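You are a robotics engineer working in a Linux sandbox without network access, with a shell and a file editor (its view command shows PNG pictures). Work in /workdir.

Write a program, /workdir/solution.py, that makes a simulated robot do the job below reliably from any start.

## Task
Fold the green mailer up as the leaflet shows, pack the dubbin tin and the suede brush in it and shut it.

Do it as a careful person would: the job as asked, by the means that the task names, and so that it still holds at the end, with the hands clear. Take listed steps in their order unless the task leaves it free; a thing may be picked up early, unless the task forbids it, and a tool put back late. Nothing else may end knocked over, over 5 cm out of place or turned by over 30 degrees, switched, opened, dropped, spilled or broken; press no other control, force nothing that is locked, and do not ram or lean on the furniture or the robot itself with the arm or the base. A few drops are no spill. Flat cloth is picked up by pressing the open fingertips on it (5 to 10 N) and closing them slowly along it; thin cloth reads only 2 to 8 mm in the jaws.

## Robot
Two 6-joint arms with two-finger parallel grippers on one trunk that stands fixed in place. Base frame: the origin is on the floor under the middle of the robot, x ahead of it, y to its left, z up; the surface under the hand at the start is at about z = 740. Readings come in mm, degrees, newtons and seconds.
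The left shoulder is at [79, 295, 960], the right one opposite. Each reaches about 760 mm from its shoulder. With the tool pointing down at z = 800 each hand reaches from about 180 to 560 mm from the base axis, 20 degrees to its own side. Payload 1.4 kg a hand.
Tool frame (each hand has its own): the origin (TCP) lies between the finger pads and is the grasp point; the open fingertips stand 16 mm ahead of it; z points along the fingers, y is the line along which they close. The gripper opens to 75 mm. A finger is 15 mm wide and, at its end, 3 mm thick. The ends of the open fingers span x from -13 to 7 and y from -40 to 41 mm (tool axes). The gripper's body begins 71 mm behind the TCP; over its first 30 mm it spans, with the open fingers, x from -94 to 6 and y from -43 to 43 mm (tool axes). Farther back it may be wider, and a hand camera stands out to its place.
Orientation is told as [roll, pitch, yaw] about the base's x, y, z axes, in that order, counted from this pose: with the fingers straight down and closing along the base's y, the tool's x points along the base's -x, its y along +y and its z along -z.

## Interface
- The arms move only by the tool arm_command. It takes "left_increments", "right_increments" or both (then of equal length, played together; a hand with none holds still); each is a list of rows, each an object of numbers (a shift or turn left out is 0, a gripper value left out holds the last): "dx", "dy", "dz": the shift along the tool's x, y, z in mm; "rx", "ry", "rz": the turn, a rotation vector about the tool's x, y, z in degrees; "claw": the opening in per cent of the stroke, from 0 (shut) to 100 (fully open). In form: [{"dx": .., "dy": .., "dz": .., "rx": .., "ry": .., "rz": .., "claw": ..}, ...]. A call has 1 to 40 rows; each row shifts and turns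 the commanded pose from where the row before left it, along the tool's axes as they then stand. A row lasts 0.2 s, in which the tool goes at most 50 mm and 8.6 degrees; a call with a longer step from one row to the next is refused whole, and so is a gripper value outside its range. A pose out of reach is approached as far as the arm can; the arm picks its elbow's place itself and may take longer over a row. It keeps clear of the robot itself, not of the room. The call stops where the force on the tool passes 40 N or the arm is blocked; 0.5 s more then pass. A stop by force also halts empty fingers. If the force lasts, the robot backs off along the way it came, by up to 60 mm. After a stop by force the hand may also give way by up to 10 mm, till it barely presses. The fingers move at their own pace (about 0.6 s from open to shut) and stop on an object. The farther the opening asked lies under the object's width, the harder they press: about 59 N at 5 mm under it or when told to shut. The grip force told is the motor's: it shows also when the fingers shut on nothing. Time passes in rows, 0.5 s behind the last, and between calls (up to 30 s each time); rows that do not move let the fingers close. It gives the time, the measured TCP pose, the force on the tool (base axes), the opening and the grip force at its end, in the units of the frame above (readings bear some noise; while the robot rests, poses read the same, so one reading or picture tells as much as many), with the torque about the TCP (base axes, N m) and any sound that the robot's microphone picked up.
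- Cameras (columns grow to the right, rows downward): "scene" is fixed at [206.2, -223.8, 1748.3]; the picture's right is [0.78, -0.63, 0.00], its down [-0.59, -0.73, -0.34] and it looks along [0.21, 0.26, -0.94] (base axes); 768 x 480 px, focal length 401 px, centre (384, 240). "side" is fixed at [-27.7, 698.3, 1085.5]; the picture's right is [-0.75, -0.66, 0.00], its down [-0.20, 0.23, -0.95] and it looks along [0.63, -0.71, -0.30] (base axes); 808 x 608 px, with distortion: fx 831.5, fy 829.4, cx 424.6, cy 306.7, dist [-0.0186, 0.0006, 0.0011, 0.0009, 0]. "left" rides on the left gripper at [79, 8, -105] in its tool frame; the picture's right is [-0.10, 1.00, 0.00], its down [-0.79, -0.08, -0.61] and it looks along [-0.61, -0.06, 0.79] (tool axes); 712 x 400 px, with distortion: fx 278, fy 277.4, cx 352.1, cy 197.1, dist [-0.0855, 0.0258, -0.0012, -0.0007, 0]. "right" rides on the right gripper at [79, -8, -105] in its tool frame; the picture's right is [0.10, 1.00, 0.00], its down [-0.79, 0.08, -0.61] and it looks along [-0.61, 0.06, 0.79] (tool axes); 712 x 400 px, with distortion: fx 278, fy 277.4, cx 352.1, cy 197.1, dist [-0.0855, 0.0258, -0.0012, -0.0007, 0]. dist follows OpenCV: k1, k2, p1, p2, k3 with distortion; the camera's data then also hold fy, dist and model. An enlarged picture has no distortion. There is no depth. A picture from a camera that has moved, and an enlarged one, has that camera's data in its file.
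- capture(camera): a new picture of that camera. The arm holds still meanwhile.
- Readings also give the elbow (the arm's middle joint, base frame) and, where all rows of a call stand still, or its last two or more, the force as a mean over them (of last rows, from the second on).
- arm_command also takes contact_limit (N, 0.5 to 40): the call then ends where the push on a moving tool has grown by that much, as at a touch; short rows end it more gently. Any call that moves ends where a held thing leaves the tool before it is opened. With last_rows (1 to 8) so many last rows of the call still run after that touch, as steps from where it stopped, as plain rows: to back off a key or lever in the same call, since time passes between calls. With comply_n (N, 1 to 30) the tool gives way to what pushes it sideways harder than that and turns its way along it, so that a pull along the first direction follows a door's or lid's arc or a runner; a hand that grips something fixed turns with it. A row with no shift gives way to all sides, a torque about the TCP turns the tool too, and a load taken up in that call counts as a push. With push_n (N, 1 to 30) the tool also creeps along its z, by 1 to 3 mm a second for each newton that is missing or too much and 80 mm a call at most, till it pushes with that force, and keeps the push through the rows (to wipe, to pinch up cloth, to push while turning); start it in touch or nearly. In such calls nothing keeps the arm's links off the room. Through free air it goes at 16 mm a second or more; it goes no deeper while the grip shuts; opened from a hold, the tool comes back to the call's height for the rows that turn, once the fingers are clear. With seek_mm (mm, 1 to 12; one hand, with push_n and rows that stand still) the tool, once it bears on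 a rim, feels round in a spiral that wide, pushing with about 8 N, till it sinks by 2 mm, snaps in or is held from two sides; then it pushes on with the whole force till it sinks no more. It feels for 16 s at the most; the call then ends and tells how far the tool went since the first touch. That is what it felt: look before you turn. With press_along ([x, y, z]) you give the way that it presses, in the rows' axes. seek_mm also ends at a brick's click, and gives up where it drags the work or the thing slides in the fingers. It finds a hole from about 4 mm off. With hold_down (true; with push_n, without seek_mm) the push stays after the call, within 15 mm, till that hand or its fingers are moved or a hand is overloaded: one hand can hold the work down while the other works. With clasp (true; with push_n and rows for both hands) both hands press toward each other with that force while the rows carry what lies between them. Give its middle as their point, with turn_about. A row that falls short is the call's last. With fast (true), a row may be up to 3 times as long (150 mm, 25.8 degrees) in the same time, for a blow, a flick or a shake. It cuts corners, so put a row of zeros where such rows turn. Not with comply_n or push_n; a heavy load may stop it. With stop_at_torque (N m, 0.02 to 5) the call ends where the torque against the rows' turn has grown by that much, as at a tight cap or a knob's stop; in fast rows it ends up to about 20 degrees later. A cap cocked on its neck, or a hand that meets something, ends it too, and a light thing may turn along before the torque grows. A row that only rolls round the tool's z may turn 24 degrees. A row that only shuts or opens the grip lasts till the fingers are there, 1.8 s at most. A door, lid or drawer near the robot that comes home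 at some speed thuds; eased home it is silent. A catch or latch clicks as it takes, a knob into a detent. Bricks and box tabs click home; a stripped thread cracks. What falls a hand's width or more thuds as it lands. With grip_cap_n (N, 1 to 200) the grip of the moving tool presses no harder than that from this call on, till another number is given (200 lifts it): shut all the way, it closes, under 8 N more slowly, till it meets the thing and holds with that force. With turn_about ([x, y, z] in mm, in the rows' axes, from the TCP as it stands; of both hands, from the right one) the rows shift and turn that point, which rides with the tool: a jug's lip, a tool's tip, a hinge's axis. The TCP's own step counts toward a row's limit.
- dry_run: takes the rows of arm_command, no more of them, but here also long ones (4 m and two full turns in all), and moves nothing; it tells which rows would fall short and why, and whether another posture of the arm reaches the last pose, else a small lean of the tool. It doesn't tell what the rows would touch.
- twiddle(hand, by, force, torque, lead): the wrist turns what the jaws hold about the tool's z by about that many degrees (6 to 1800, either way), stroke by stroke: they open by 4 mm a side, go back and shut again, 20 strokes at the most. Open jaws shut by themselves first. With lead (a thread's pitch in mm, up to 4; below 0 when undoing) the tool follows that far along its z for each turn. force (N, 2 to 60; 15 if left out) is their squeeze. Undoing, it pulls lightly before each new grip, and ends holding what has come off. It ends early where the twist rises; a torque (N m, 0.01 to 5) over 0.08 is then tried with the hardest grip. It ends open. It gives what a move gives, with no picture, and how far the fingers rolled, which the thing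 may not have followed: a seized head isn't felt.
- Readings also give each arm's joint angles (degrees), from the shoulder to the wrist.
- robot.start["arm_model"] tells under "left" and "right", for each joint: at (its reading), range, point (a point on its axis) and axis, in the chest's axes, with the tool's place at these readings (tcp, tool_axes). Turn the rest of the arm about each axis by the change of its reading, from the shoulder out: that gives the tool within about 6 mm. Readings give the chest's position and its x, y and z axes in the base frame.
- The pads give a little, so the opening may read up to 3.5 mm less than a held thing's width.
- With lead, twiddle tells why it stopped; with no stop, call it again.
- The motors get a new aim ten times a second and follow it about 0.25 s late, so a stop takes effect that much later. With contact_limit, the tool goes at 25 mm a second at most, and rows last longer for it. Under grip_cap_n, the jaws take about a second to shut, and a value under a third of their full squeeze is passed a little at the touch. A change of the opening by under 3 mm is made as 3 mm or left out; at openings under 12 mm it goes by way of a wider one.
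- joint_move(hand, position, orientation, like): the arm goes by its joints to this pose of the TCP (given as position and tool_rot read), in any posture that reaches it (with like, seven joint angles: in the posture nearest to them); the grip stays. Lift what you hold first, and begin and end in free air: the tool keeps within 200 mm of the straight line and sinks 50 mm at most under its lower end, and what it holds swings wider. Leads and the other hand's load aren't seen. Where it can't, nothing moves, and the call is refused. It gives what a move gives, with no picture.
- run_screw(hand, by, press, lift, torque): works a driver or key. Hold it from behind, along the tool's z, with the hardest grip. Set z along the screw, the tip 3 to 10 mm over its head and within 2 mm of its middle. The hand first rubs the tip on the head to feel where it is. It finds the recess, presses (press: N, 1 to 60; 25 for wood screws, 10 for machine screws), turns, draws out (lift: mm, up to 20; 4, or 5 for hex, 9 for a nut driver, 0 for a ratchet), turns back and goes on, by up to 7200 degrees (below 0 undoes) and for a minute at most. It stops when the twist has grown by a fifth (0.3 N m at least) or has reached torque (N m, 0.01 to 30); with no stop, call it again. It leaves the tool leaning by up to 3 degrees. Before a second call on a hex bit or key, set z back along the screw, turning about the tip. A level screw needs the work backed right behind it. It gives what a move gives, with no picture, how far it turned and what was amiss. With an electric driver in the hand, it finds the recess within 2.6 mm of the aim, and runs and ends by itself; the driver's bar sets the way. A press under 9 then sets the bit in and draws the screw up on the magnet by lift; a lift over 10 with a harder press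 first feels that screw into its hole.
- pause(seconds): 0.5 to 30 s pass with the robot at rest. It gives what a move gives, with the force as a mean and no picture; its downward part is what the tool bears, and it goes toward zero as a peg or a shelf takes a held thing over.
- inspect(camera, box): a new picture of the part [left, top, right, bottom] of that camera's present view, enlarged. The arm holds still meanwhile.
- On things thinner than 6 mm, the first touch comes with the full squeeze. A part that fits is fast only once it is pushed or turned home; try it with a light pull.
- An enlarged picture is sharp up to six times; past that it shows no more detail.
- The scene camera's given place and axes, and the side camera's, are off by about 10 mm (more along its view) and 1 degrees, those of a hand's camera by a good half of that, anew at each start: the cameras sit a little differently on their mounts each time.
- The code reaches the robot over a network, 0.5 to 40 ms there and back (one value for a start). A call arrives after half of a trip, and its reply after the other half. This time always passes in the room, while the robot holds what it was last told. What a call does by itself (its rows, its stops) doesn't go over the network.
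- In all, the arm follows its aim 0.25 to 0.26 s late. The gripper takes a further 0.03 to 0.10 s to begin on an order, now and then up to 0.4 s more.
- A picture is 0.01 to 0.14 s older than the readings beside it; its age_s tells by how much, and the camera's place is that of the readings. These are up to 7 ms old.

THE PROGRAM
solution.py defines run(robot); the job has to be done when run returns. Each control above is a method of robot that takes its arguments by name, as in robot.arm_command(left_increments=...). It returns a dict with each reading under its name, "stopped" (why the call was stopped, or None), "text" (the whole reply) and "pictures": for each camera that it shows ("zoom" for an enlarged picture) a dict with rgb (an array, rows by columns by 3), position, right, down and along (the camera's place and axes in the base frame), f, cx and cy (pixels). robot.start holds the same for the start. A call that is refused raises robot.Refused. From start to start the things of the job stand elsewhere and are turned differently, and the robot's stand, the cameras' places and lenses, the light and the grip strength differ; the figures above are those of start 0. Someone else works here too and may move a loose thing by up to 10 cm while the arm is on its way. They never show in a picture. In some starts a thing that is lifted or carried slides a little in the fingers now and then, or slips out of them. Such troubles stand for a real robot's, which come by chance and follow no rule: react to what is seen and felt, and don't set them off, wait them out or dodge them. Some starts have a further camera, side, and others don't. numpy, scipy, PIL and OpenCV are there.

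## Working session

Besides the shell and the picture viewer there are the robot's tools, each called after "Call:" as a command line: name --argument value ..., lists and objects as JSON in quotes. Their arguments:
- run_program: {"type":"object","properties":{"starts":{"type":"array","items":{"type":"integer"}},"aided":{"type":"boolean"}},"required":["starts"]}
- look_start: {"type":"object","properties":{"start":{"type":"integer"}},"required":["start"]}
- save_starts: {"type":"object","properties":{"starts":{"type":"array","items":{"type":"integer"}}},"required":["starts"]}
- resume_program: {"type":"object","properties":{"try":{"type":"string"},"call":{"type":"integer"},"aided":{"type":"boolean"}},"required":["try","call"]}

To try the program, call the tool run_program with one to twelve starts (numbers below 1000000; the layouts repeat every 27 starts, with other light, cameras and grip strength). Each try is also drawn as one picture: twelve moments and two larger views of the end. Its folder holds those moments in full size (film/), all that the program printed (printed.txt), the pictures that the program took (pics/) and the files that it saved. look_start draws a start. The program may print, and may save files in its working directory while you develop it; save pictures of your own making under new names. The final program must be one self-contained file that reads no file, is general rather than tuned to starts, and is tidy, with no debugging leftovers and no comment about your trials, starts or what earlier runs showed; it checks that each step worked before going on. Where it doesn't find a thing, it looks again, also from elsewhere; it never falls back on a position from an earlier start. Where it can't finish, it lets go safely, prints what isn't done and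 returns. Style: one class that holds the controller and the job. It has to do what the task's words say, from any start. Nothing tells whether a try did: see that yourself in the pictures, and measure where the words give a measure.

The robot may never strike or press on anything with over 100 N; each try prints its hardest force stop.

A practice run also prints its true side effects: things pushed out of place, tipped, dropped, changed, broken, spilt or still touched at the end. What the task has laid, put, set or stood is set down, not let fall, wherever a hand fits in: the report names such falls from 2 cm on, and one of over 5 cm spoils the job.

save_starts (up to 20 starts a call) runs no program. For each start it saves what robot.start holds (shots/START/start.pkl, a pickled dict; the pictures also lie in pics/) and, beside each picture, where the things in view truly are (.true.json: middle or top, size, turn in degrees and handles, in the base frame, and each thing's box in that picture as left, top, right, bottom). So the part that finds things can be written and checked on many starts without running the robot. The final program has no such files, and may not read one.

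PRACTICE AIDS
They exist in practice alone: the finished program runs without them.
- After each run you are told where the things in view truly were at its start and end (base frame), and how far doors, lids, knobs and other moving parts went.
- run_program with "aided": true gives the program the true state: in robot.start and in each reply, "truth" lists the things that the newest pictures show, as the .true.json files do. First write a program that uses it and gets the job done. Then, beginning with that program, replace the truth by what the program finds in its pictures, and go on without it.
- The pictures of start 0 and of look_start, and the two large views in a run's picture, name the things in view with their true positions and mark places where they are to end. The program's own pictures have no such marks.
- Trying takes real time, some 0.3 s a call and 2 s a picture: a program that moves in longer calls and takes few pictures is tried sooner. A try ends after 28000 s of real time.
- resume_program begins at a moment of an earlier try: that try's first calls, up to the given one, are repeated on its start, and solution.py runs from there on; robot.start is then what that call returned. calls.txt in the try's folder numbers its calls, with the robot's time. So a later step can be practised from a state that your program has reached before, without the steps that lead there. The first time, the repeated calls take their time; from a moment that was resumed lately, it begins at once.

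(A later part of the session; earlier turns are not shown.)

```bash
cd /workdir && cat src/e_survey.py src/f_place.py
```

```text
    # ------------------------------------------------------------ keeping track

    def angle(self, name, side=None):
        return self.state[CREASES[f"{HANDS[side]} {name}" if side else name]]

    def ajar(self):
        """How far the lid stands open."""
        return 180 - self.angle("back") - self.angle("lid")

    def disturb(self, *names, side=None):
        """Note that these creases are about to be bent."""
        self.unsure |= {name if name in CREASES else f"{HANDS[side]} {name}" for name in names}
        self.bent |= self.unsure

    def expect(self, angles, side=None):
        """Note where these creases should have come to rest, for the next survey to start from."""
        for name, angle in angles.items():
            self.state[CREASES[name if name in CREASES else f"{HANDS[side]} {name}"]] = angle

    def in_room(self, points, pose=None):
        pose = self.state if pose is None else pose
        return np.asarray(points, float) @ spin(pose[2]).T + (*pose[:2], BENCH)

    def survey(self):
        """Find the mailer's place and folds in the scene camera."""
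        for side in sorted(self.busy, key=lambda side: -self.reading(side)[0][2]):
            self.retire(side)
        self.doubt(POSE, (10, 10, 5))
        self.doubt([CREASES[name] for name in self.bent], 2)
        for margin, search in ((60, (30, 20)), (130, (130, 60)), (300, (300, 180))):
            view = self.enlarge(self.in_room(self.place_samples(self.state)[0]), margin)
            for thorough in (False, True):
                self.doubt([CREASES[name] for name in self.unsure], 10)
                fit = self.fit_mailer(view, self.unsure, search, thorough) or 0
                self.unsure = self.misfits(view) if fit > GOOD_FIT else set(self.bent)
                if not self.unsure:
                    break
            if fit > GOOD_FIT:
                self.unsure = set()
                return
            self.doubt(POSE, (margin, margin, 30))
        raise LookupError("the mailer cannot be made out")

    def glance(self, side):
        """Set this hand's errors against the mailer from where it now is."""
        view = self.capture(side)
        self.doubt(POSE, (1.5, 1.5, 0.7))
        for scale in (1, 3):
            self.doubt(ERRORS[side], scale * np.repeat([0.7, 2.5], 3))
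            fit = self.fit_mailer(view)
            if fit is None or fit > GOOD_FIT:
                break
        else:
            if self.tries[self.goal] < 3:
                raise RuntimeError("the mailer is not where it was")
        self.use_frame(self.state, self.mirror)

    def spot(self, name):
        """Find the tin or the brush: where it last was, else anywhere, else from other places of the arms."""
        if name in self.things:
            last = self.things[name]
            view = self.enlarge(np.array([(*last[:2], BENCH)]), 150)
            contrast, pose = self.find_thing(view, name, last, 90)
            if contrast > 1:
                self.things[name] = pose
                return
        for place in (None, (240, 480), (420, 170), (430, 430)):
            views = [self.scene] if place is None and name not in self.things else []
            if place:
                for side in HANDS:
                    self.place_arm(side, np.array([place[0], -side * place[1], 215.0]))
                    self.busy.add(side)
                    views.append(self.capture(side))
            contrast, pose = max((self.find_thing(view, name, (500, 0), 400) for view in (*views, self.capture())),
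                                 key=lambda match: match[0])
            if contrast > 1:
                self.things[name] = pose
                return
        raise LookupError(f"the {name} cannot be found")

    def check_packed(self, name):
        """Look where a thing has come to lie, and note its place if that is in the box."""
        self.spot(name)
        place = spin(-self.state[2]) @ (self.things[name] - self.state[POSE])
        if (abs(place[:2]) < (82, 52)).all():
            self.contents[name] = place
            del self.things[name]

    def get_bearings(self):
        """Find the blank, tie all three cameras to it, and map the bench."""
        self.scene = self.prepare(self.robot.start["pictures"]["scene"])
        views = [self.scene]
        for side in HANDS:
            self.jaws(side, 75)
            self.place_arm(side, np.array([310.0, -400.0 * side, 215.0]))
        views.append(self.capture())
        if not any((self.fit_mailer(view, search=(300, 180)) or 0) > GOOD_FIT for view in views[::-1]):
            raise LookupError("the mailer cannot be found")
        self.survey()
        for side in HANDS:
            for back in (50, 110, 0):
                centre = self.in_room(BLANK_CENTRE)
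                place = (np.clip(centre[0] - back, 290, 430), -side * np.clip(70 - side * centre[1], 10, 250), 150)
                self.use_frame((0, 0, 0))
                self.fly(side, place, lean(0, 0, 180))
                view = self.capture(side)
                if self.calibrate_mount(side, view) and (self.fit_mailer(view) or 0) > GOOD_FIT:
                    break
                self.survey()
            self.retire(side)
            views += [view, self.capture(side)]
        self.survey()
        for name in THINGS:
            self.spot(name)
        self.map_bench(views)

    def map_bench(self, views):
        """The bench's edges, the room on it, and the places where the mailer is worked on."""
        for view in views:
            self.note_bench(view)
        bare = cv2.morphologyEx(self.bare.astype(np.uint8), cv2.MORPH_OPEN, np.ones((5, 5), np.uint8))
        xs, ys = self.cells[..., 0], self.cells[..., 1]
        movable = np.zeros_like(bare)
        solids = [self.in_room(np.c_[outline, outline[:, 0] * 0]) for *_, outline in PANELS.values()]
        solids += [self.in_room(np.c_[THINGS[name][0], THINGS[name][0][:, 0] * 0], pose)
                   for name, pose in self.things.items()]
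        for solid in solids:
            cv2.fillConvexPoly(movable, np.round((solid[:, :2] - ROOM[0]) / CELL).astype(np.int32)[:, ::-1], 1)
        top, step = (bare | movable).astype(float), np.repeat([1, -1], 8)
        self.edge = xs[np.convolve(top[:90, abs(ys[0]) < 280].mean(1), step, "same").argmax(), 0]
        near = (xs[:, 0] > self.edge) & (xs[:, 0] < self.edge + 260)
        self.end = ys[0, np.where(ys[0] > 200, np.convolve(top[near].mean(0), step, "same"), 0).argmin()]
        free = bare | cv2.dilate(movable, np.ones((11, 11), np.uint8)) | (xs < self.edge + 16) | (ys > self.end - 16)
        free = cv2.morphologyEx(free, cv2.MORPH_CLOSE, np.ones((9, 9), np.uint8))
        self.room = cv2.distanceTransform(free, cv2.DIST_L2, 5) * CELL
        blocked = free == 0
        back = xs[blocked & (abs(ys) < 150)].min(initial=900)
        x = min(max(420, self.edge + 100), max(back - BLANK_RADIUS - 20, self.edge + 100))
        right = ys[blocked & (abs(xs - x) < 110) & (ys < -100)].max(initial=-600)
        self.hub = np.array([x, np.clip((self.end + right) / 2, -50, 50)])
        self.desk = np.array([445.0, self.hub[1]])
        places = {1: (x, max(0, right + 405), 180), -1: (x, min(0, self.end - 280), 0)}
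        self.lead = min(HANDS, key=lambda side: abs(wrap(places[side][2] - self.state[2]))
                        + 20 * side + 999 * (abs(places[side][1]) > 115))
        self.berth = np.array(places[self.lead])

    def clearance(self, points):
        """How far these points lie from what must stay where it is."""
        return self.pick(self.room, ((points[..., :2] - ROOM[0]) / CELL)[..., ::-1].reshape(-1, 1, 2)).reshape(
            points.shape[:-1])

    def from_brink(self, points):
        return np.minimum(points[..., 0] - self.edge, self.end - points[..., 1])

    def can_work(self, side, points, rotations, stretch=0):
        """Whether the hand can be at these points of the bench without its camera meeting the trunk."""
        tips = np.concatenate([points[..., :2], points[..., :1] * 0 + BENCH + 10], -1)
        camera = tips + rotations @ (100, 0, -150)
        return (self.overreach(side, tips, rotations) < stretch) & (camera[..., 0] > self.chest[0] + 165)

    # ------------------------------------------------------------ the tin and the brush

    def out_of_the_way(self, points):
        """How far these points lie outside the area that the mailer and the hands at work sweep."""
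        def beside(start, end, radius):
            along = np.subtract(end, start)
            share = np.clip((points - start) @ along / (along @ along + 1), 0, 1)
            return np.linalg.norm(points - start - share[..., None] * along, axis=-1) - radius

        gaps = [beside(self.desk + (0, 120), self.desk - (0, 120), 125), beside(self.desk, self.desk, 200)]
        if self.angle("back") < 55:
            gaps.append(beside(self.berth[:2], self.berth[:2] - (0, 170 * self.lead), 125))
            gaps.append(beside(self.berth[:2], self.desk, 200))
        if self.angle("lid") < 4 > self.angle("back") and not self.at(self.berth, 30, 14):
            gaps.append(beside(self.in_room(BLANK_CENTRE)[:2], self.hub, BLANK_RADIUS))
        return np.min(gaps, 0)

    def grip_ways(self, side, name, points, yaw, tilt):
        """Headings in which the hand might lean to take a thing at these points, and how awkward each is."""
        ways = np.arange(0, 360, 15) if name == "tin" or yaw is None else yaw + np.array([0, 180])
        rotations, points = np.array([lean(way, tilt, way) for way in ways]), points[..., None, :]
        home = self.shoulder(side)[:2] - points
        twist = abs(wrap(ways - np.degrees(np.arctan2(home[..., 1], home[..., 0]))))
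        box = self.state[:2] if self.angle("back") > 20 else self.desk
        fit = np.linalg.norm(points + (rotations @ (80, 0, -120))[:, :2] - box, axis=-1) > 160
        fit &= (twist < 95) & self.can_work(side, points, rotations, 0 if yaw is None else 40)
        return ways, np.where(fit, twist + 45 * ~self.can_work(side, points, rotations), np.inf)

    def parking(self, name):
        """The best pose in which to leave a thing, and by how much that beats where it is."""
        pose, size = self.things[name], THINGS[name][0][:, 0].max()
        side = 1 if pose[1] < self.hub[1] else -1
        points = np.vstack([self.cells[::2, ::2].reshape(-1, 2), pose[:2]])
        ways, strain = self.grip_ways(side, name, points, None, GRIP_TILT)
        seen = self.project(self.scene, *self.camera(self.scene, self.state), np.c_[points, points[:, 0] * 0 + BENCH])
        seen = self.pick(np.ones_like(self.scene["green"]), seen[:, None] + [(-35, -35), (35, 35)]).min(1)
        worth = np.minimum(self.out_of_the_way(points) - size, 25) + 15 * seen
        here = worth[-1] - 40 * np.isinf(self.grip_ways(side, name, pose[:2], pose[2], GRIP_TILT)[1].min())
        fit = (self.clearance(points) > size + 22) & (self.from_brink(points) > size + 18) & (strain.min(1) < 70)
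        fit &= -side * (points[:, 1] - self.hub[1]) > 100
        for other in self.things.values():
            fit &= (other is pose) | (np.linalg.norm(points - other[:2], axis=1) > 130)
        worth = np.where(fit, worth - np.linalg.norm(points - pose[:2], axis=1) / 50, -np.inf)
        best = worth.argmax()
        return np.r_[points[best], ways[strain[best].argmin()]], worth[best] - here

    def take(self, side, name, tilts):
        """Pick a thing up; the frame is then the thing's, with the hand leaning toward its -y."""
        pose = self.things[name]
        for tilt in tilts:
            ways, strain = self.grip_ways(side, name, pose[:2], pose[2], tilt)
            if np.isfinite(strain.min()):
                break
        else:
            return False
        way, rotation = ways[strain.argmin()], wall_hand(0, tilt)
        self.use_frame((*pose[:2], way + 90))
        self.fly(side, [(0, -25, 170), (0, -25, 75)], rotation, 75)
        contrast, seen = self.find_thing(self.capture(side), name, pose, 60)
        across, along, _ = self.basis.T @ (seen - pose)
        if contrast > 0.9 and abs(across) < 20 and abs(along) < 25:
            self.use_frame((*(pose + self.basis @ (across, along / 3, 0))[:2], way + 90))
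        elif self.tries[self.goal] < 3:
            raise RuntimeError(f"the {name} is not where it was")
        self.fly(side, (0, 4, 42), rotation)
        self.move(side, (0, 4, 10), step=8, rest=2)
        width = 2 * THINGS[name][0][:, 1].max()
        self.grip(side, 25, width - 5, width + 3)
        self.shift(side, UP * 32, step=12)
        return True

    def set_down(self, side, name, floor):
        """Lower what the hand holds until it stands."""
        width = 2 * THINGS[name][0][:, 1].max()
        self.check_grip(side, width - 5, width + 3)
        for limit in (4, 7):
            self.move(side, (*self.aim(side)[:2], floor - 4), step=3, contact_limit=limit)
            if self.tip(side)[2] < floor + 17:
                break

    def park(self, name):
        """Set a thing down where it is out of the way and easy to take again."""
        pose = self.parking(name)[0]
        side = 1 if self.things[name][1] < self.hub[1] else -1
        if not self.take(side, name, (GRIP_TILT, 20, 40, 5)):
            self.draw_near(side, name)
            return
        rotation, height = self.attitude(side), self.aim(side)[2]
        self.use_frame((*pose[:2], pose[2] + 90))
        self.move(side, (0, 4, height), rotation, step=22, rest=2)
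        self.things[name] = pose
        self.move(side, (0, 4, 24), step=8)
        self.set_down(side, name, 0)
        self.jaws(side, 75)
        self.shift(side, (0, -15, 70))

    def draw_near(self, side, name):
        """Hook the shut fingers behind a thing that is too far to grip, and pull it toward the shoulder."""
        pose = self.things[name]
        home = self.shoulder(side)[:2] - pose[:2]
        way = np.degrees(np.arctan2(home[1], home[0]))
        self.use_frame((*pose[:2], way))
        skew, depth = (wrap(pose[2] + 90 - way, 180), 17) if name == "brush" else (0, 27)
        if abs(skew) > 62:
            skew, depth = wrap(skew + 90, 180), 47
        hook = UP * 9 - heading(skew) * depth - (26, 0, 0)
        rotation = self.within_reach(side, hook, lean(0, 25, 90 * side))
        self.fly(side, [hook + (120, 0, 140), hook + UP * 45], rotation, 0)
        pull = 130 * heading(skew * 0.6)
        self.move(side, [hook, hook + pull], rotation, step=7, rest=2)
        self.shift(side, UP * 70)
        self.things[name] = pose + self.basis @ pull * 0.8

    def pack(self, name):
        """Lay the brush across the box against its back wall, or the tin in the other half."""
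        side = 1 if self.things[name][1] < self.state[1] else -1
        if not self.take(side, name, (GRIP_TILT,)):
            self.park(name)
            return
        self.use_frame(self.state, side)
        half = -np.sign(self.contents["brush"][0] * side) if name == "tin" else 1
        straight = wall_hand(0, GRIP_TILT)
        entry, rotation = ((20, -3), spin(52) @ straight) if name == "brush" else ((half * 30, 2), straight)
        entry = np.array([*entry, 0]) + rotation @ straight.T @ (0, 4, 0)
        start = self.aim(side)
        self.move(side, (max(start[0], 200), *start[1:]), step=22)
        self.move(side, [(200, -30, start[2]), (165, -30, 80)], straight, step=22, rest=2)
        self.glance(side)
        self.fly(side, [(entry[0] + 30, -20, 80), entry + UP * 76], rotation)
        self.things[name] = self.in_room(entry * (side, 1, 1)) * (1, 1, 0)
        if self.move(side, entry + UP * 24, step=5, contact_limit=7) and self.tip(side)[2] > 34:
            self.move(side, entry + UP * 24, step=5, contact_limit=10)
        if name == "brush":
            self.move(side, [(24, 4, 21), (33, 4, 19), (33, 14, 19)], straight, step=5, rest=2)
        self.set_down(side, name, CARD)
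        self.jaws(side, 2 * THINGS[name][0][:, 1].max() + 11)
        self.move(side, [self.aim(side) + (0, -10, 40), (entry[0], -35, 110), (190, -40, 150)])

    # ------------------------------------------------------------ placing the mailer

    def at(self, pose, distance, angle):
        return np.linalg.norm(self.state[:2] - pose[:2]) < distance and abs(wrap(self.state[2] - pose[2])) < angle

    def plan_push(self, angle):
        """The hand, the fingertip's path and the blank's new pose for the longest free turn toward this angle."""
        outline = np.vstack([np.c_[outline, outline[:, 0] * 0] for *_, outline in PANELS.values()])
        best = (0, None)
        for (spot, way), half, side in product(PUSHES, HANDS, HANDS):
            spot, way = np.multiply(spot, (half, 1, 1)), np.multiply(way, (half, 1, 1))
            arm = np.cross(spot - BLANK_CENTRE, way)[2]
            if arm * angle < 0:
                continue
            pivot = BLANK_CENTRE + np.cross(UP, way) * BLANK_GYRATION ** 2 / arm
            path = [self.in_room(spot - way * 20)]
            for swing in np.sign(angle) * np.arange(0, min(abs(angle), 50) + 1, 2):
                pose = np.r_[self.in_room(pivot - spin(swing) @ pivot)[:2], self.state[2] + swing]
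                path.append(self.in_room(spot + way * 2, pose))
                tips, centre, card = np.array(path), self.in_room(BLANK_CENTRE, pose), self.in_room(outline, pose)
                gap = min(np.linalg.norm(np.vstack([card, tips])[:, :2] - thing[:2], axis=1).min() - 55
                          for thing in self.things.values())
                if not (all(self.can_work(side, tip, bench_hand(side, tip), 20) for tip in tips[[0, -1]])
                        and self.from_brink(tips).min() > 18 and self.from_brink(centre) > 60
                        and self.clearance(tips).min() > 50 and self.clearance(card).min() > 12 and gap > -10):
                    break
                worth = abs(swing) - np.linalg.norm(centre[:2] - self.hub) / 15 - abs(tips[0, 1] + 200 * side) / 100
                if abs(swing) >= min(abs(angle) - 2, 16) and (best[1] is None or worth > best[0]):
                    best = worth, (side, tips - UP * BENCH, pose)
        return best[1]

    def turn_blank(self, side, path, pose):
        """Turn the flat blank by pushing its edge with a fingertip that slides on the bench."""
        self.use_frame((0, 0, 0))
        rotations = [bench_hand(side, point) for point in path]
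        self.fly(side, [path[0] + UP * 170, path[0] + UP * 70], rotations[0], 0)
        self.glance(side)
        self.use_frame((0, 0, 0))
        path = path + UP * self.touch(side, *path[0, :2])
        self.shift(side, UP * 0, rest=3, push_n=5, press_along=self.downward(side))
        self.move(side, path[1:], rotations[1:], step=10, rest=2, push_n=5, press_along=self.downward(side))
        self.state[POSE] = pose
        self.doubt(POSE, (20, 20, 10))
        self.lift(side, UP * 70)

    def drag_blank(self, goal):
        """Slide the mailer to this place, with a fingertip pressed on its base."""
        start = self.in_room((0, 20, -BENCH))
        way = np.r_[goal[:2] - self.state[:2], 0]
        side = 1 if start[1] + way[1] / 2 < 0 else -1
        self.use_frame((0, 0, 0))
        self.fly(side, [start + UP * 200, start + UP * 70], bench_hand(side, start), 0)
        self.glance(side)
        self.use_frame((0, 0, 0))
        end = start + UP * self.touch(side, *start[:2], CARD) + way + unit(way) * 18
        self.shift(side, UP * 0, rest=3, push_n=8, press_along=self.downward(side))
        self.move(side, end, bench_hand(side, end), step=8, rest=2, push_n=8, press_along=self.downward(side))
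        self.state[:2] = goal[:2]
        self.doubt(POSE, (20, 20, 5))
        self.lift(side, UP * 70)

    def grip_lid(self, side):
        """Take the tuck flap and the top of the lid together, and hold the lid leaning a little forward."""
        def spot(along):
            turned, shift = self.panel_frames(self.state)["lid"]
            return turned @ (10, 206.1 + along, CARD / 2) + shift

        mirror = self.mirror
        self.use_frame(self.state, side)
        rotation = tuck_hand(np.clip(99 - self.ajar(), -15, 40), 0, 25)
        self.fly(side, [spot(66) + (60, -6, 15), spot(66) + (30, -6, 0)], rotation, 60)
        self.glance(side)
        self.disturb("lid", "tuck", "back")
        self.move(side, [spot(58) + (25, -4, 0), spot(10) + (4, -3, 0), spot(-16)], rotation, step=10)
        self.steer(side, on_tuck(82, 0, -16) + (10, 0, 0), tuck_hand(9, 0, 25), tries=3)
        self.grip(side, 50, 1.5, 7)
        self.use_frame(self.state, mirror)

    def drop_lid(self, side):
        self.jaws(side, 44)
        self.shift(side, (32 * side * self.mirror, -10, 72))

    def swing_box(self, goal):
        """Slide the standing box to this pose, holding it by its lid."""
        angle = wrap(goal[2] - self.state[2])
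        middle = wrap(self.state[2] + angle / 2 + 90)
        side = -np.sign(middle).astype(int) if abs(middle) > 12 else 1 if self.state[1] + goal[1] < 0 else -1
        self.use_frame(self.state)
        self.grip_lid(side)
        way, spot, rotation = self.basis.T @ ((*goal[:2], BENCH) - self.origin), self.tip(side), self.attitude(side)
        shares = np.linspace(0, 1, int(abs(angle) / 6 + np.linalg.norm(way) / 15) + 3)[1:]
        self.move(side, [way * share + spin(angle * share) @ spot + UP for share in shares],
                  [spin(angle * share) @ rotation for share in shares], rest=2)
        self.state[POSE] = *goal[:2], self.state[2] + angle
        self.use_frame(self.state)
        self.drop_lid(side)
```

```bash
cd /workdir && cat src/g_fold.py
```

```text
    # ------------------------------------------------------------ the front and back walls

    def lift_tuck(self, side):
        """Hold the front wall down and raise the tuck flap's edge by friction, till the lid's crease takes a set."""
        self.use_frame(self.state, side)
        self.fly(-side, [(0, -110, 160), (0, -72, 70)], lean(-90, 12, 0), 0)
        self.glance(-side)
        rotation = lean(90, 8, 0)
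        self.use_finger(side, rotation, 75, (0, 1, 0))
        self.fly(side, [(0, 256, 160), (0, 256, 60)], rotation, 75)
        self.glance(side)
        z = self.touch(side, 0, 257)
        self.pin(-side, 0, -72, 24)
        self.disturb("lid", "tuck")
        self.move(side, [(0, 256, z - 1), (0, 218, z - 1.5)], [rotation, lean(90, 12, 0)], step=5)
        bends = ((4, 4, 1), (8, 9, 2), (12, 15, 4), (14, 21, 5), (14, 27, 5), (14, 32, 5))
        self.move(side, [tuck_edge(0, *bend) + (0, -30, z + 1.5) for bend in bends], step=14)
        self.wait(5)
        self.move(side, [tuck_edge(0, 8, 32, 3) + (0, -5, 0), tuck_edge(0, 3, 28, 2) + (0, 25, 0), (0, 300, 80)])
        self.expect({"lid": 20})
        self.lift(-side, UP * 70)

    def break_creases(self, side):
        """Take the tuck flap and bend the blank at the front wall's crease, then at the back wall's."""
        def bend(front, back, lid, tuck):
            rotation = turn([front + back + lid + tuck - 90, 0, 0]) @ turn([0, 25, 0]) @ lean(0, 0, 0)
            return tuck_edge(front, back, lid, tuck, 24) + (20, 0, 0), rotation

        def follow(*bends):
            self.move(side, *zip(*(bend(*angles) for angles in bends)), step=15)
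            self.check_grip(side, 1, 7)

        self.use_frame(self.state, side)
        front, back, lid = map(self.angle, ("front", "back", "lid"))
        y, tilt = (-72, 12) if front < 6 else (0, 28)
        self.fly(-side, [(0, -110, 160), (0, y, 70)], lean(-90, tilt, 0), 0)
        self.glance(-side)
        self.pin(-side, 0, y, 24)
        spot, rotation = bend(0, back, lid, 0)[0] + UP * 5, bend(0, back, lid, max(0, 30 - lid - back))[1]
        self.point[side] = -TIP
        self.fly(side, [spot + (0, 70, 130), spot - rotation[:, 2] * 70], rotation, 50)
        self.glance(side)
        self.disturb("front", "back", "lid", "tuck")
        self.move(side, spot, rotation, step=15)
        self.grip(side, 20, 1, 7)
        if front < 6:
            follow(*((angle, 5, 30, -0.3 * angle) for angle in (15, 30, 45, 55)))
            self.wait(3)
            self.expect({"front": 20})
            follow((35, 0, 30, -7), (22, 0, 30, -4))
            self.lift(-side, (0, -15, 60))
            follow((10, 0, 30, -2), (-2, 0, 30, 0))
            self.fly(-side, (0, 0, 60), lean(-90, 28, 0))
            self.pin(-side, 0, 0, 22)
        follow(*((0, angle, 32 - 0.1 * angle, -0.3 * angle) for angle in (15, 30, 50, 65, 78)))
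        self.wait(4)
        follow((0, 45, 20, 0))
        self.jaws(side, 50)
        self.shift(side, -60 * self.attitude(side)[:, 2])
        self.expect({"back": 30, "lid": 28, "tuck": -4})
        self.lift(-side, (0, -30, 80))

    def sweep_wall(self, side, out, x, start, floor, force):
        """Get under the front (out -1) or the back wall, roll it well past upright and hold it there."""
        def path(*arc):
            return ([hinge + radius * upright(angle) * (1, out, 1) for angle, radius, _ in arc],
                    [lean(90 * out, tilt, 0) for *_, tilt in arc])

        hinge = np.array([x, 53.5 * out, floor + CARD / 2])
        self.move(side, *path(*start), step=10)
        self.steer(side, *path(*((angle, 37 + 2 * out, 56 - angle / 6) for angle in (30, 42, 55, 70, 85))),
                   tolerance=5, tries=3, give=30)
        self.move(side, *path((115, 39, 38), (130, 39, 33), (150, 40, 28), (165, 41, 28)), step=10)
        self.shift(side, UP * 0, rest=7, push_n=force)
        self.wait(8)
        self.move(side, self.aim(side) + np.array([(0, 20, 20), (0, 70, 28), (0, 110, 50)]) * (1, out, 1))
        self.command[side] = self.reading(side)

    def raise_front(self, side):
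        """The hand on the lid's side holds the base while the other folds the front wall."""
        self.use_frame(self.state, side)
        self.fly(-side, [(25, -130, 160), (25, -120, 70)], lean(-90, 50, 0), 0)
        self.glance(-side)
        floor = self.touch(-side, 25, -117)
        self.fly(side, [(0, 90, 230), (0, 20, 120), (0, 20, 80)], lean(90, 25, 0), 0)
        self.glance(side)
        self.pin(side, 0, 20, 16)
        self.disturb("front", "front ear", side=1)
        self.disturb("back", "lid", "front ear", side=-1)
        self.sweep_wall(-side, -1, 25, ((0, 55, 50), (0, 42, 50), (15, 39, 50)), floor, 12)
        self.expect({"front": 85})
        self.lift(side, (0, 10, 120))

    def raise_back(self, side):
        """The hand on the front wall's side holds the base while the other gets under the lid and folds the back."""
        self.use_frame(self.state, side)
        self.fly(-side, [(0, -60, 170), (0, -18, 80)], lean(-90, 20, 0), 0)
        self.glance(-side)
        self.pin(-side, 0, -18, 16)
        self.fly(side, [(0, 250, 190), (0, 230, 110), (0, 180, 45)], lean(90, 55, 0), 0)
        self.glance(side)
        self.disturb("front", "back", "lid", "tuck", "back ear", side=1)
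        self.disturb("back ear", side=-1)
        self.sweep_wall(side, 1, 0, ((12, 70, 55), (18, 42, 55)), 0, 16)
        self.move(side, (0, 200, 70), lean(90, 45, 0))
        self.expect({"back": 82, "lid": 0})
        self.lift(-side, (0, -20, 100))

    # ------------------------------------------------------------ the ears and the side walls

    def hold_base(self, side):
        """With the other hand, hold the base down in the half that is away from this hand's work."""
        self.use_frame(self.state, -side)
        self.fly(-side, [(160, -40, 190), (60, -10, 110)], lean(-24, 30, 0), 0)
        self.glance(-side)
        self.move(-side, (42, -5, 60))
        self.pin(-side, 36, -4, 20)
        self.use_frame(self.state, side)

    def free_base(self, side):
        self.lift(-side, (-10, 0, 100))
        self.move(-side, (-190, -40, 160))

    def fold_ears(self, side):
        """Sweep those of this side's ears that stand out round into the box, past square."""
        self.hold_base(side)
        self.disturb("front ear", "back ear", "front", "back", "lid", side=side)
        self.fly(side, [(190, -60, 170), (170, -50, 90)], lean(-15, 40, -105), 0)
        self.glance(side)
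        if self.angle("front ear", side) < 78:
            self.fly(side, [(150, -92, 60), (118, -92, 17)], lean(-15, 58, -105))
            self.move(side, [(116, -48, 16), (104, -30, 17), (84, -27, 20), (54, -36, 21)], step=10)
            self.wait(6)
            self.move(side, [(90, -25, 19), (135, -15, 25)], step=20)
            self.expect({"front ear": 90}, side)
        if self.angle("back ear", side) < 78:
            self.fly(side, [(165, 0, 25), (170, 100, 20), (116, 96, 17)], lean(-32, 58, -122))
            self.move(side, [(114, 52, 16), (104, 32, 17), (84, 28, 20), (55, 35, 21)], step=10)
            self.wait(6)
            self.move(side, [(90, 25, 19), (135, 10, 30)], step=20)
            self.expect({"back ear": 90}, side)
        self.move(side, (180, 0, 70))
        self.free_base(side)

    def curl_flap(self, side):
        """Raise the side flap's edge by friction, and bend it till it stays off the bench."""
        def path(*points):
            return [(x, -14, floor + z) for x, z in points]

        self.hold_base(side)
        rotation = wall_hand(8)
        self.use_finger(side, rotation, 75, (1, 0, 0))
        self.fly(side, [(205, -14, 170), (205, -14, 50)], rotation, 75)
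        self.glance(side)
        floor = self.touch(side, 199, -14)
        self.disturb("outer", "top", "inner", side=side)
        self.move(side, path((198, -1), (175, -1)), [rotation, wall_hand(12)], step=5)
        self.move(side, path((174, 12), (169, 25), (160, 36), (146, 44)), step=6)
        self.wait(5)
        self.move(side, path((180, 45), (205, 50), (215, 90)))
        self.expect({"outer": 1, "top": 12, "inner": 12}, side)
        self.free_base(side)

    def raise_side(self, side):
        """Get under the flap, stand the outer wall up, and fold the flap over by pushing just above the wall."""
        def on_flap(angle):
            return (88.2, -10, 50.6) + (20 * heading(angle) + 4 * heading(angle - 90))[[0, 2, 1]]

        self.hold_base(side)
        self.fly(side, [(215, -10, 150), (210, -10, 60)], wall_hand(50), 0)
        self.glance(side)
        floor = self.touch(side, 204, -10)
        self.disturb("outer", "top", "inner", "front ear", "back ear", "front", "back", side=side)
        arc = ((178, 0, 50), (173, 6, 50), (163, 14, 50), (150, 24, 50), (135, 36, 50), (118, 49, 45), (102, 60, 38),
               (90, 68, 30))
        self.move(side, [(x, -10, floor + z) for x, z, _ in arc], [wall_hand(tilt) for *_, tilt in arc], step=8)
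        self.steer(side, [on_flap(angle) for angle in (110, 130, 150, 170, 190, 205)], wall_hand(28), beside=-side)
        self.wait(6)
        self.move(side, [(66, -10, 62), (90, -10, 85), (130, -10, 100)], step=8)
        self.move(side, (190, -20, 140))
        self.expect({"outer": 50, "top": 68, "inner": 14}, side)
        self.free_base(side)

    def square_walls(self, side):
        """Push the front and back walls upright, so that their ears clear the side walls' tops."""
        self.hold_base(side)
        self.disturb("front", "back", "lid")
        self.fly(side, [(190, -60, 170), (170, -70, 110)], lean(-15, 40, -105), 0)
        self.glance(side)
        if self.angle("back") < 85:
            self.fly(side, [(200, 0, 110), (190, 95, 60), (130, 95, 30), (68, 85, 28)], lean(0, 58, -90))
            self.move(side, (68, 53, 28), step=6, rest=5)
            self.move(side, (68, 76, 28), step=1)
            self.move(side, [(130, 95, 30), (190, 95, 60), (200, 0, 110), (150, -95, 90)], step=38)
        if self.angle("front") < 85:
            self.fly(side, [(80, -90, 50), (55, -85, 30)], lean(-60, 45, -120))
            self.move(side, (55, -52, 30), step=6, rest=5)
            self.move(side, (55, -76, 30), step=2)
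            self.move(side, [(80, -90, 100), (180, -20, 130)])
        self.free_base(side)

    def roll_wall(self, side):
        """Stand the outer wall up and bring the inner one down in the open fingers, then seat its tabs."""
        def press(*poses):
            for x, z, outward, opening in poses:
                self.use_finger(side, wall_hand(outward), opening, (1, 0, 0))
                self.move(side, (x, -7, z), wall_hand(outward), opening, step=8)

        self.hold_base(side)
        self.clicks[side] = 0
        self.fly(side, [(190, -20, 170), (150, -15, 120)], wall_hand(10), 48)
        self.glance(side)
        self.disturb("outer", "top", "inner", "front", "back", "lid", side=side)
        if self.wall_down(side):
            self.fly(side, (85, -7, 85), wall_hand(0), 34)
        else:
            self.use_finger(side, wall_hand(38), 48, (1, 0, 0))
            self.fly(side, [(195, -7, 90), (195, -7, 60), (185, -7, 38)], wall_hand(38))
            press((118, 38, 38, 48), (87, 38, 38, 48))
            press((94, 31, 22, 44), (96, 26, 9, 40), (96, 16, 2, 36))
        press((95, 9, 0, 34))
        self.point[side] = np.zeros(3)
        self.move(side, (85, -7, 12), opening=0, rest=6, grip_cap_n=45)
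        self.seat_tabs(side)
        self.jaws(side, 26)
        self.move(side, [(85, -7, 90), (190, -20, 140)])
        self.expect({"outer": 90, "top": 80, "inner": 99} if self.clicks[side] else {"outer": 55, "inner": 65}, side)
        self.free_base(side)

    def seat_tabs(self, side):
        """Pinch the wall just enough to bring its tabs over their slots, and draw the inner wall down."""
        self.holding[side], x = 26, self.tip(side)[0]
        for force in (8, 12, 6, 17):
            self.jaws(side, 16)
            self.move(side, (x, -7, 26), step=4)
            self.grip(side, force)
            self.shift(side, -UP * 15, step=2, contact_limit=30)
            if self.clicks[side] > 1:
                return

    def wall_down(self, side):
        return self.angle("outer", side) > 78 and self.angle("top", side) + self.angle("inner", side) > 160

    # ------------------------------------------------------------ the lid

    def fold_wing(self, side):
        """While the other hand holds the lid, sweep a wing round and pinch it flat onto the lid."""
        def beside_lid(x, y):
            return np.array([x, lid + y, 112])

        self.use_frame(self.state, side)
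        self.fly(side, [(200, -40, 190), (190, -30, 130)], lean(-20, 30, -20), 44)
        self.glance(side)
        self.grip_lid(-side)
        self.bear_down(-side, 5)
        lid, rotation = 53.5 + 0.71 * (self.tip(-side)[1] - 53.5), lean(-5, 68, -5)
        self.disturb("wing", side=side)
        self.use_finger(side, rotation, 44, (0, 1, 0))
        self.fly(side, [beside_lid(190, 18) + UP * 18, beside_lid(140, 18)], rotation)
        self.steer(side, beside_lid(104, 16), tries=3)
        self.steer(side, [beside_lid(103, -10), beside_lid(94, -22), beside_lid(78, -27)], beside=-side)
        self.wait(2)
        self.move(side, beside_lid(125, -20))
        self.point[side] = np.zeros(3)
        self.move(side, beside_lid(125, 2))
        self.steer(side, [beside_lid(116, 2), beside_lid(66, 2)], beside=-side)
        self.shift(side, (-8, 0, 0), opening=26, step=3)
        self.grip(side, 12)
        self.wait(6)
        self.jaws(side, 40)
        self.move(side, [beside_lid(130, 0), (200, 0, 130)], step=20)
        self.drop_lid(-side)
        self.expect({"wing": 100}, side)

    def back_box(self):
        """Set the left hand's fingertips behind the box, which would slide away from the right hand."""
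        self.use_frame(self.state)
        self.fly(-1, [(-40, 190, 170), (-20, 150, 90)], lean(95, 45, 185), 0)
        self.glance(-1)
        self.fly(-1, [(0, 120, 55), (0, 85, 36)], lean(95, 60, 185))
        self.move(-1, (0, 56, 36), step=8)

    def bend_tuck(self):
        """Take the tuck flap and turn it forward about its crease."""
        self.back_box()
        ajar, tuck = self.ajar(), self.angle("tuck")
        tilt = max(10, 90 - ajar + tuck)
        self.fly(1, [(0, -140, 230), on_tuck(ajar, tuck, 62)], tuck_hand(tilt), 50)
        self.glance(1)
        self.disturb("lid", "tuck")
        self.move(1, on_tuck(ajar, tuck, 13), tuck_hand(tilt), step=10)
        self.steer(1, on_tuck(ajar, tuck, 13), tolerance=2, tries=3)
        self.grip(1, 40, 1.5, 8)
        for bend in (30, 55, 80, 94):
            if bend > tuck:
                lid = ajar + (92 - ajar) * bend / 94
                self.move(1, on_tuck(lid, bend, 13), tuck_hand(90 - lid + bend), step=10)
        self.wait(6)
        self.move(1, on_tuck(88, 62, 13), tuck_hand(64))
        self.jaws(1, 30)
        self.shift(1, -55 * self.attitude(1)[:, 2])
        self.expect({"tuck": 54})
        self.shift(-1, (0, 100, 40))

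    def close_lid(self):
        """Cradle the tuck flap in the open fingers, and lead it down inside the front wall."""
        def rotation(ajar, tuck):
            return tuck_hand(np.clip(tuck - ajar + 25, 14, 55))

        self.back_box()
        ajar, tuck = self.ajar(), self.angle("tuck")
        self.use_finger(1, tuck_hand(30), 30, (0, -1, 0))
        self.fly(1, [(0, -140, 230), on_tuck(ajar, tuck, 60, 40)], rotation(ajar, tuck), 30)
        self.glance(1)
        self.disturb("lid", "tuck", "left wing", "right wing")
        self.fly(1, on_tuck(ajar, tuck, 26, 25), rotation(ajar, tuck))
        self.steer(1, on_tuck(ajar, tuck, 26, 12), tolerance=2, tries=3)
        path = [(lid, max(bend, tuck + 3)) for lid, bend in (
            (82, tuck + 3), (70, tuck + 4), (57, tuck + 6), (50, 72), (45, 88), (41, 104), (36, 117), (28, 123),
            (20, 120), (15, 114)) if lid < ajar]
        self.steer(1, [on_tuck(*bends, 28, 2) for bends in path], [rotation(*bends) for bends in path], beside=-1)
        self.move(1, self.aim(1) + np.array([(0, -14, 2), (0, -24, 70)]), opening=36, step=10)
        self.expect({"lid": 72, "tuck": 100, "left wing": 95, "right wing": 95})
        self.shift(-1, (0, 100, 40))

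    def press_lid(self):
        """Press the lid home near its front edge."""
        self.use_frame(self.state)
        self.fly(1, [(0, -80, 170), (0, -36, 110)], tuck_hand(12), 0)
        self.disturb("lid")
        self.move(1, (0, -36, 42), step=5, contact_limit=12)
        self.shift(1, -UP * 4, step=2)
        self.wait(8)
        self.move(1, (0, -38, 130), step=10)
        self.expect({"lid": 180 - self.angle("back"), "tuck": 90})
```

```bash
cd /workdir && cat src/h_job.py src/dev.py mk.py
```

```text
    # ------------------------------------------------------------ the job

    def place_blank(self):
        """The next move that brings the flat blank to where its lid points at one hand, if any is needed."""
        angle = wrap(self.berth[2] - self.state[2])
        if abs(angle) > 14:
            astray = self.hub - self.in_room(BLANK_CENTRE)[:2]
            push = self.plan_push(angle)
            if push and np.linalg.norm(astray) < 110 or np.linalg.norm(astray) < 20:
                if push is None:
                    raise LookupError("there is no room to turn the blank")
                return f"turn the blank through its last {abs(angle) // 30 * 30 + 30:.0f} degrees", self.turn_blank, *push
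            return "slide the blank to where it can be turned", self.drag_blank, self.state[:2] + astray
        if not self.at(self.berth, 30, 14):
            return "slide the blank between the hands", self.drag_blank, self.berth
        return None

    def next_wall_step(self):
        """The next step toward standing front and back walls, if any is needed."""
        front, back, lid = map(self.angle, ("front", "back", "lid"))
        if front < 8 and back < 12 and lid < 10:
            return self.place_blank() or ("lift the tuck flap", self.lift_tuck, self.lead)
        if not self.at(self.berth, 70, 180):
            return "slide the blank back between the hands", self.drag_blank, self.berth
        if front < 6 or back < 12:
            return "break the walls' creases", self.break_creases, self.lead
        fronts, backs = self.tries["raise the front wall"], self.tries["raise the back wall"]
        if back < 55 and front < (81 if fronts < 2 and not backs else 65):
            return "raise the front wall", self.raise_front, self.lead
        if back < (78 if backs < 2 else 65):
            return "raise the back wall", self.raise_back, self.lead
        return None

    def next_side_step(self):
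        """The next step toward finished side walls, if any is needed."""
        for side, word in HANDS.items():
            if self.angle("outer", side) < 20 and min(self.angle(f"{end} ear", side) for end in ("front", "back")) < 70:
                return f"fold the {word} ears in", self.fold_ears, side
        for side, word in HANDS.items():
            outer, flap = self.angle("outer", side), self.angle("top", side) + self.angle("inner", side)
            roll, square = f"roll the {word} wall in", f"square the walls for the {word} side"
            if self.wall_down(side) and (self.clicks[side] > 1 or self.tries[roll] > 2):
                continue
            if 2 * outer + flap < 13:
                return f"curl the {word} flap", self.curl_flap, side
            if min(self.angle("front"), self.angle("back")) < 83 and self.tries[square] <= self.tries[roll]:
                return square, self.square_walls, side
            if outer < 25 or flap < 55:
                return f"raise the {word} wall", self.raise_side, side
            return roll, self.roll_wall, side
        return None

    def next_lid_step(self):
        """The next step toward a shut lid, if any is needed."""
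        if self.ajar() < 35:
            if self.ajar() > 3 or not self.tries["press the lid home"]:
                return "press the lid home", self.press_lid
            return None
        for side, word in HANDS.items():
            if self.angle("wing", side) < 88:
                if not self.at((*self.desk, -90), 32, 10):
                    return "turn the box to face the robot", self.swing_box, (*self.desk, -90)
                return f"fold the {word} wing", self.fold_wing, side
        if not self.at((self.desk[0] - 10, 0, 0), 40, 12):
            return "turn the box sideways", self.swing_box, (self.desk[0] - 10, 0, 0)
        if self.angle("tuck") < 42:
            return "bend the tuck flap", self.bend_tuck
        return "close the lid", self.close_lid

    def next_step(self):
        """What is to be done next: its description, its method and the method's arguments."""
        if not self.things:
            return self.next_lid_step()
        for name in self.things:
            if not self.wall_down(-1) and self.parking(name)[1] > 18 and self.tries[f"set the {name} aside"] < 3:
                return f"set the {name} aside", self.park, name
        if not self.tries["turn the box to face the robot"] and (step := self.next_wall_step()):
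            return step
        if not self.at((*self.desk, -90), 32, 10):
            return "turn the box to face the robot", self.swing_box, (*self.desk, -90)
        name = "brush" if "brush" in self.things else "tin"
        return self.next_side_step() or (f"pack the {name}", self.pack, name)

    def attempt(self, step, *arguments):
        """Run a step, and look at what came of it."""
        try:
            step(*arguments)
        except (RuntimeError, self.robot.Refused) as trouble:
            print(f"{self.goal}: {trouble}")
            self.command = {side: self.reading(side) for side in HANDS}
        self.survey()
        if step == self.pack:
            self.check_packed(*arguments)
        elif step == self.park:
            self.spot(*arguments)
        elif self.tries[self.goal] > 1:
            for name in self.things:
                self.spot(name)

    def run(self):
        self.goal = "find the mailer, the tin and the brush"
        try:
            self.get_bearings()
            while step := self.next_step():
                self.goal = step[0]
                self.tries[self.goal] += 1
                if self.tries[self.goal] > TRIES:
                    raise LookupError(f"{TRIES} tries were not enough")
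                self.attempt(*step[1:])
            print("The mailer is folded, packed and shut.")
        except (LookupError, RuntimeError, self.robot.Refused) as trouble:
            print(f"Not done: could not {self.goal} ({trouble}); the steps after that are left undone.")
            for side in list(self.busy):
                with suppress(RuntimeError, self.robot.Refused):
                    self.retire(side)


def run(robot):
    MailerPacker(robot).run()


import pickle, time, traceback, base64, zlib, sys
np.set_printoptions(precision=1, suppress=True, linewidth=200)
TN={'front':'front wall','back':'back wall','lid':'lid','tuck':'tuck flap'}
for w in ('left','right'): TN.update({f'{w} front ear':f'{w} front ear',f'{w} back ear':f'{w} back ear',f'{w} outer':f'{w} outer wall',f'{w} top':f'{w} wall top',f'{w} inner':f'{w} inner wall',f'{w} wing':f'{w} lid wing'})
SH={n:{'front':'F','back':'B','lid':'lid','tuck':'tk'}.get(n) or ''.join(w[0] for w in n.split()) for n in CREASES}
class Spy:
    def __init__(s,r): s.r=r; s.start=r.start; s.Refused=r.Refused; s.n=0; s.d=None
    def __getattr__(s,k):
        def f(**kw):
            o=getattr(s.r,k)(**kw); s.n+=1; s.d.note(o); return o
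        return f
class Dev(MailerPacker):
    def __init__(s,robot):
        s.f=open('log.txt','w',buffering=1); s.T={}; s.shown={}; s.t=0; s.k=0; s.nv=0; s.goal=''
        spy=Spy(robot); spy.d=s; super().__init__(spy); s.note(robot.start)
    def log(s,*a): print(*a,file=s.f)
    def note(s,r):
        s.t=r.get('t',s.t); s.T.update({t['name']:t for t in r.get('truth',[])})
    def true(s):
        o={SH[k]:round(s.T['green mailer '+n]['now']) for k,n in TN.items() if 'green mailer '+n in s.T}; m=s.T.get('green mailer')
        if m: o['M']='%d,%d,%d'%(*m['centre'][:2],m['yaw'])+(',t%d'%m['tilt'] if m['tilt'] else '')
        return o
    def delta(s):
        now=s.true(); o=' '.join(f'{k}={v}' for k,v in now.items() if v!=s.shown.get(k,0)); s.shown=now; return o
    def line(s,side,tag):
        fr=sys._getframe(2); names=[]
        while fr and fr.f_code.co_name not in('attempt','run'): names.append(fr.f_code.co_name); fr=fr.f_back
        names=[n for n in names[::-1][1:] if n not in('move','shift')]
        f=lambda v:' '.join('%.0f'%(x+0) for x in np.round(v)+0.); a=s.tip(side)
        F=s.basis.T@np.array(s.reply[HANDS[side]+'_contact_force']); r=s.reply
        s.log(f"  [{s.t:.0f}] {HANDS[side][0]} {'.'.join(names)[:14]}{tag} ({f(a)}) e({f(s.aim(side)-a)}) F({f(F)}) o{s.opening(side):.0f}{' H%.0f'%np.linalg.norm(r[HANDS[-side]+'_contact_force']) if -side in s.busy else ''} |",s.delta(),(r.get('stopped') or '')[:40],r.get('heard') or '',*['SHORT '+str(r[k])[:90] for k in r if 'out of reach' in k])
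    def send(s,side,rows,**o):
        try: return super().send(side,rows,**o)
        finally: s.line(side,'')
    def wait(s,t):
        super().wait(t)
        if t>.5: s.log(f'  wait {t} |',s.delta())
    def overlay(s,v,tag):
        im=v['colour'].astype(np.uint8).copy(); i,px,w=s.green_edges(v,s.state); ok=s.edge_profiles(v,px,w,np.arange(-1.5,1.6)).max(1,initial=0)>.35
        for q,k in zip(px,ok): cv2.circle(im,tuple(map(int,q*8)),10,(255,255,0) if k else (255,0,0),-1,cv2.LINE_AA,3)
        cv2.putText(im,f'{s.nv} {tag}',(5,20),0,.6,(255,255,255),2); cv2.imwrite(f'o{s.nv}.jpg',im[...,::-1])
    def prepare(s,p,side=0):
        v=super().prepare(p,side); v['raw']=p; return v
    def fit_mailer(s,v,unsure=(),search=None,thorough=False):
        s.nv+=1; before=(s.state.copy(),s.spread.copy()); t=time.process_time(); side=v['side']
        tip0=side and s.tip(side); q=super().fit_mailer(v,unsure,search,thorough)
        raw={k:a for k,a in v['raw'].items() if k!='rgb'}; raw['png']=cv2.imencode('.png',np.ascontiguousarray(v['raw']['rgb']))[1]
        pickle.dump(dict(raw=raw,side=side,reply={k:a for k,a in s.reply.items() if k not in('pictures','truth')},mount=s.mount,before=before,unsure=set(unsure),search=search,T=s.T,after=s.state),open(f'f{s.nv}.pkl','wb'))
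        s.overlay(v,f"{HANDS.get(side,'scene')} {q or 0:.2f} {s.goal}"); T=s.true(); m=s.T.get('green mailer'); e=''
        if m: e='dM(%.0f %.0f %.1f)'%(*(s.state[:2]-m['centre'][:2]),wrap(s.state[2]-m['yaw']))
        bad=' '.join(f'{SH[n]}:{s.state[k]:.0f}/{T[SH[n]]}' for n,k in CREASES.items() if SH[n] in T and n[-3:] not in('top','ner') and abs(s.state[k]-T[SH[n]])>(3 if n in LONG_ARMED else 7))
        for w in('left','right'):
            a=s.state[CREASES[w+' top']]+s.state[CREASES[w+' inner']]; b=T.get(w[0]+'t',0)+T.get(w[0]+'i',0)
            if abs(a-b)>12: bad+=f' {w[0]}sum:{a:.0f}/{b}'
        s.log(f"{'  ' if side else ' '}fit{s.nv} {HANDS.get(side,'scene')} q{q or 0:.2f}/{s.agreement(v,s.state)[1]} {e}",s.state[ERRORS[side]] if side else '',bad and 'OFF '+bad,('THOROUGH '+','.join(SH[n] for n in unsure)) if thorough else '','%.1fs'%(time.process_time()-t))
        return q
    def find_thing(s,v,name,c,reach,floor=0):
        o=super().find_thing(v,name,c,reach,floor); t=s.T.get({'tin':'dubbin tin','brush':'suede brush'}[name])
        s.log(f"  find {name} {HANDS.get(v['side'],'scene')} c{o[0]:.2f} {o[1]}",*(['true',t['centre'],t['yaw'],t['tilt']] if t else [])); return o
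    def inside(s):
        m=s.T.get('green mailer'); o=''
        for n in ('dubbin tin','suede brush'):
            if m and n in s.T:
                p=spin(-m['yaw'])@(np.array(s.T[n]['centre'])-[*m['centre'][:2],740])
                if abs(p[0])<100 and abs(p[1])<70: o+=' %s(%.0f %.0f %.0f %s)'%(n.split()[1],*p,'%.0f'%wrap(s.T[n]['yaw']-m['yaw']-90,180) if 'brush' in n else '')
        return o
    KEEP=('command','bent','mount','busy','holding','clicks','state','spread','unsure','wood','things','contents','tries','edge','end','room','hub','desk','lead','berth','point','goal','k','nv')
    def get_bearings(s):
        if RESUME:
            D=pickle.loads(zlib.decompress(base64.b64decode(RESUME))); p=D.pop('scene'); p['rgb']=np.zeros(p.pop('shape'),np.uint8); s.__dict__.update(D); s.arms=D['arms']; s.room=s.room.astype(np.float32); s.scene=s.prepare(p); s.reply=s.robot.start; s.desk[0]=445; return
        super().get_bearings(); cv2.imwrite('room.png',np.dstack([np.minimum(s.room*3,255),s.bare*90,s.bare*90])[::-1,::-1].astype(np.uint8))
        s.log('BEARINGS edge',s.edge,'end',s.end,'hub',s.hub,'desk',s.desk,'berth',s.berth,'mount',*s.mount.values(),'err',s.state[19:31])
    def next_step(s):
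        D={k:getattr(s,k) for k in s.KEEP if hasattr(s,k)}; D['arms']=s.arms; D['room']=np.minimum(s.room,255).astype(np.uint8); p=s.scene['raw']; D['scene']={**{k:a for k,a in p.items() if k!='rgb'},'shape':p['rgb'].shape}
        pickle.dump((s.t,D),open(f's{s.k}.pkl','wb'))
        st=super().next_step(); s.log(f"#{s.k} t{s.t:.1f} [{' '.join(f'{k}={v}' for k,v in s.true().items() if v not in (0,1,-1))}]{s.inside()} ->",st and st[0]); s.k+=1
        if st and STOP and any(w in st[0] for w in STOP.split('|')) or s.k>LAST: raise SystemExit
        return st
def run(robot):
    if RESUME: robot.start.setdefault('arm_model',None); robot.start.setdefault('chest position',[0,0,960])
    d=Dev(robot); t=time.time(); import builtins
    globals()['print']=lambda *a,file=None:builtins.print(*([] if file else ['!!']),*a,file=d.f)
    try: d.run()
    except SystemExit: pass
    except Exception: d.log('!! EXC',traceback.format_exc()[-900:])
    d.log('END t%.0f calls %d wall %.0f'%(d.t,d.robot.n,time.time()-t))
"""mk.py final | mk.py dev [stop-words] [run step [nsteps]]"""
import sys,glob,pickle,base64,zlib
src=''.join(open(f).read() for f in sorted(glob.glob('src/?_*.py')))
if sys.argv[1]=='dev':
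    a=sys.argv[2:]; stop=a[0] if a else ''; res=''; last=200
    if len(a)>1:
        r=glob.glob(f'runs/{a[1]}*')[0]; t,D=pickle.load(open(f'{r}/s{a[2]}.pkl','rb')); res=base64.b64encode(zlib.compress(pickle.dumps(D))).decode()
        if len(a)>3: last=int(a[2])+int(a[3])
        print(r[5:],[l.split()[0] for l in open(r+'/calls.txt') if len(l.split())>1 and l.split()[1]==str(t)])
    src=src[:src.index('\n\ndef run(robot)')]+open('src/dev.py').read()+f'STOP={stop!r}; LAST={last}\nRESUME={res!r}\n'
import os
if sys.argv[1]=='dev' and os.environ.get('EXP'): src+=open('exp.py').read()
compile(src,'s','exec'); open('solution.py','w').write(src)
```

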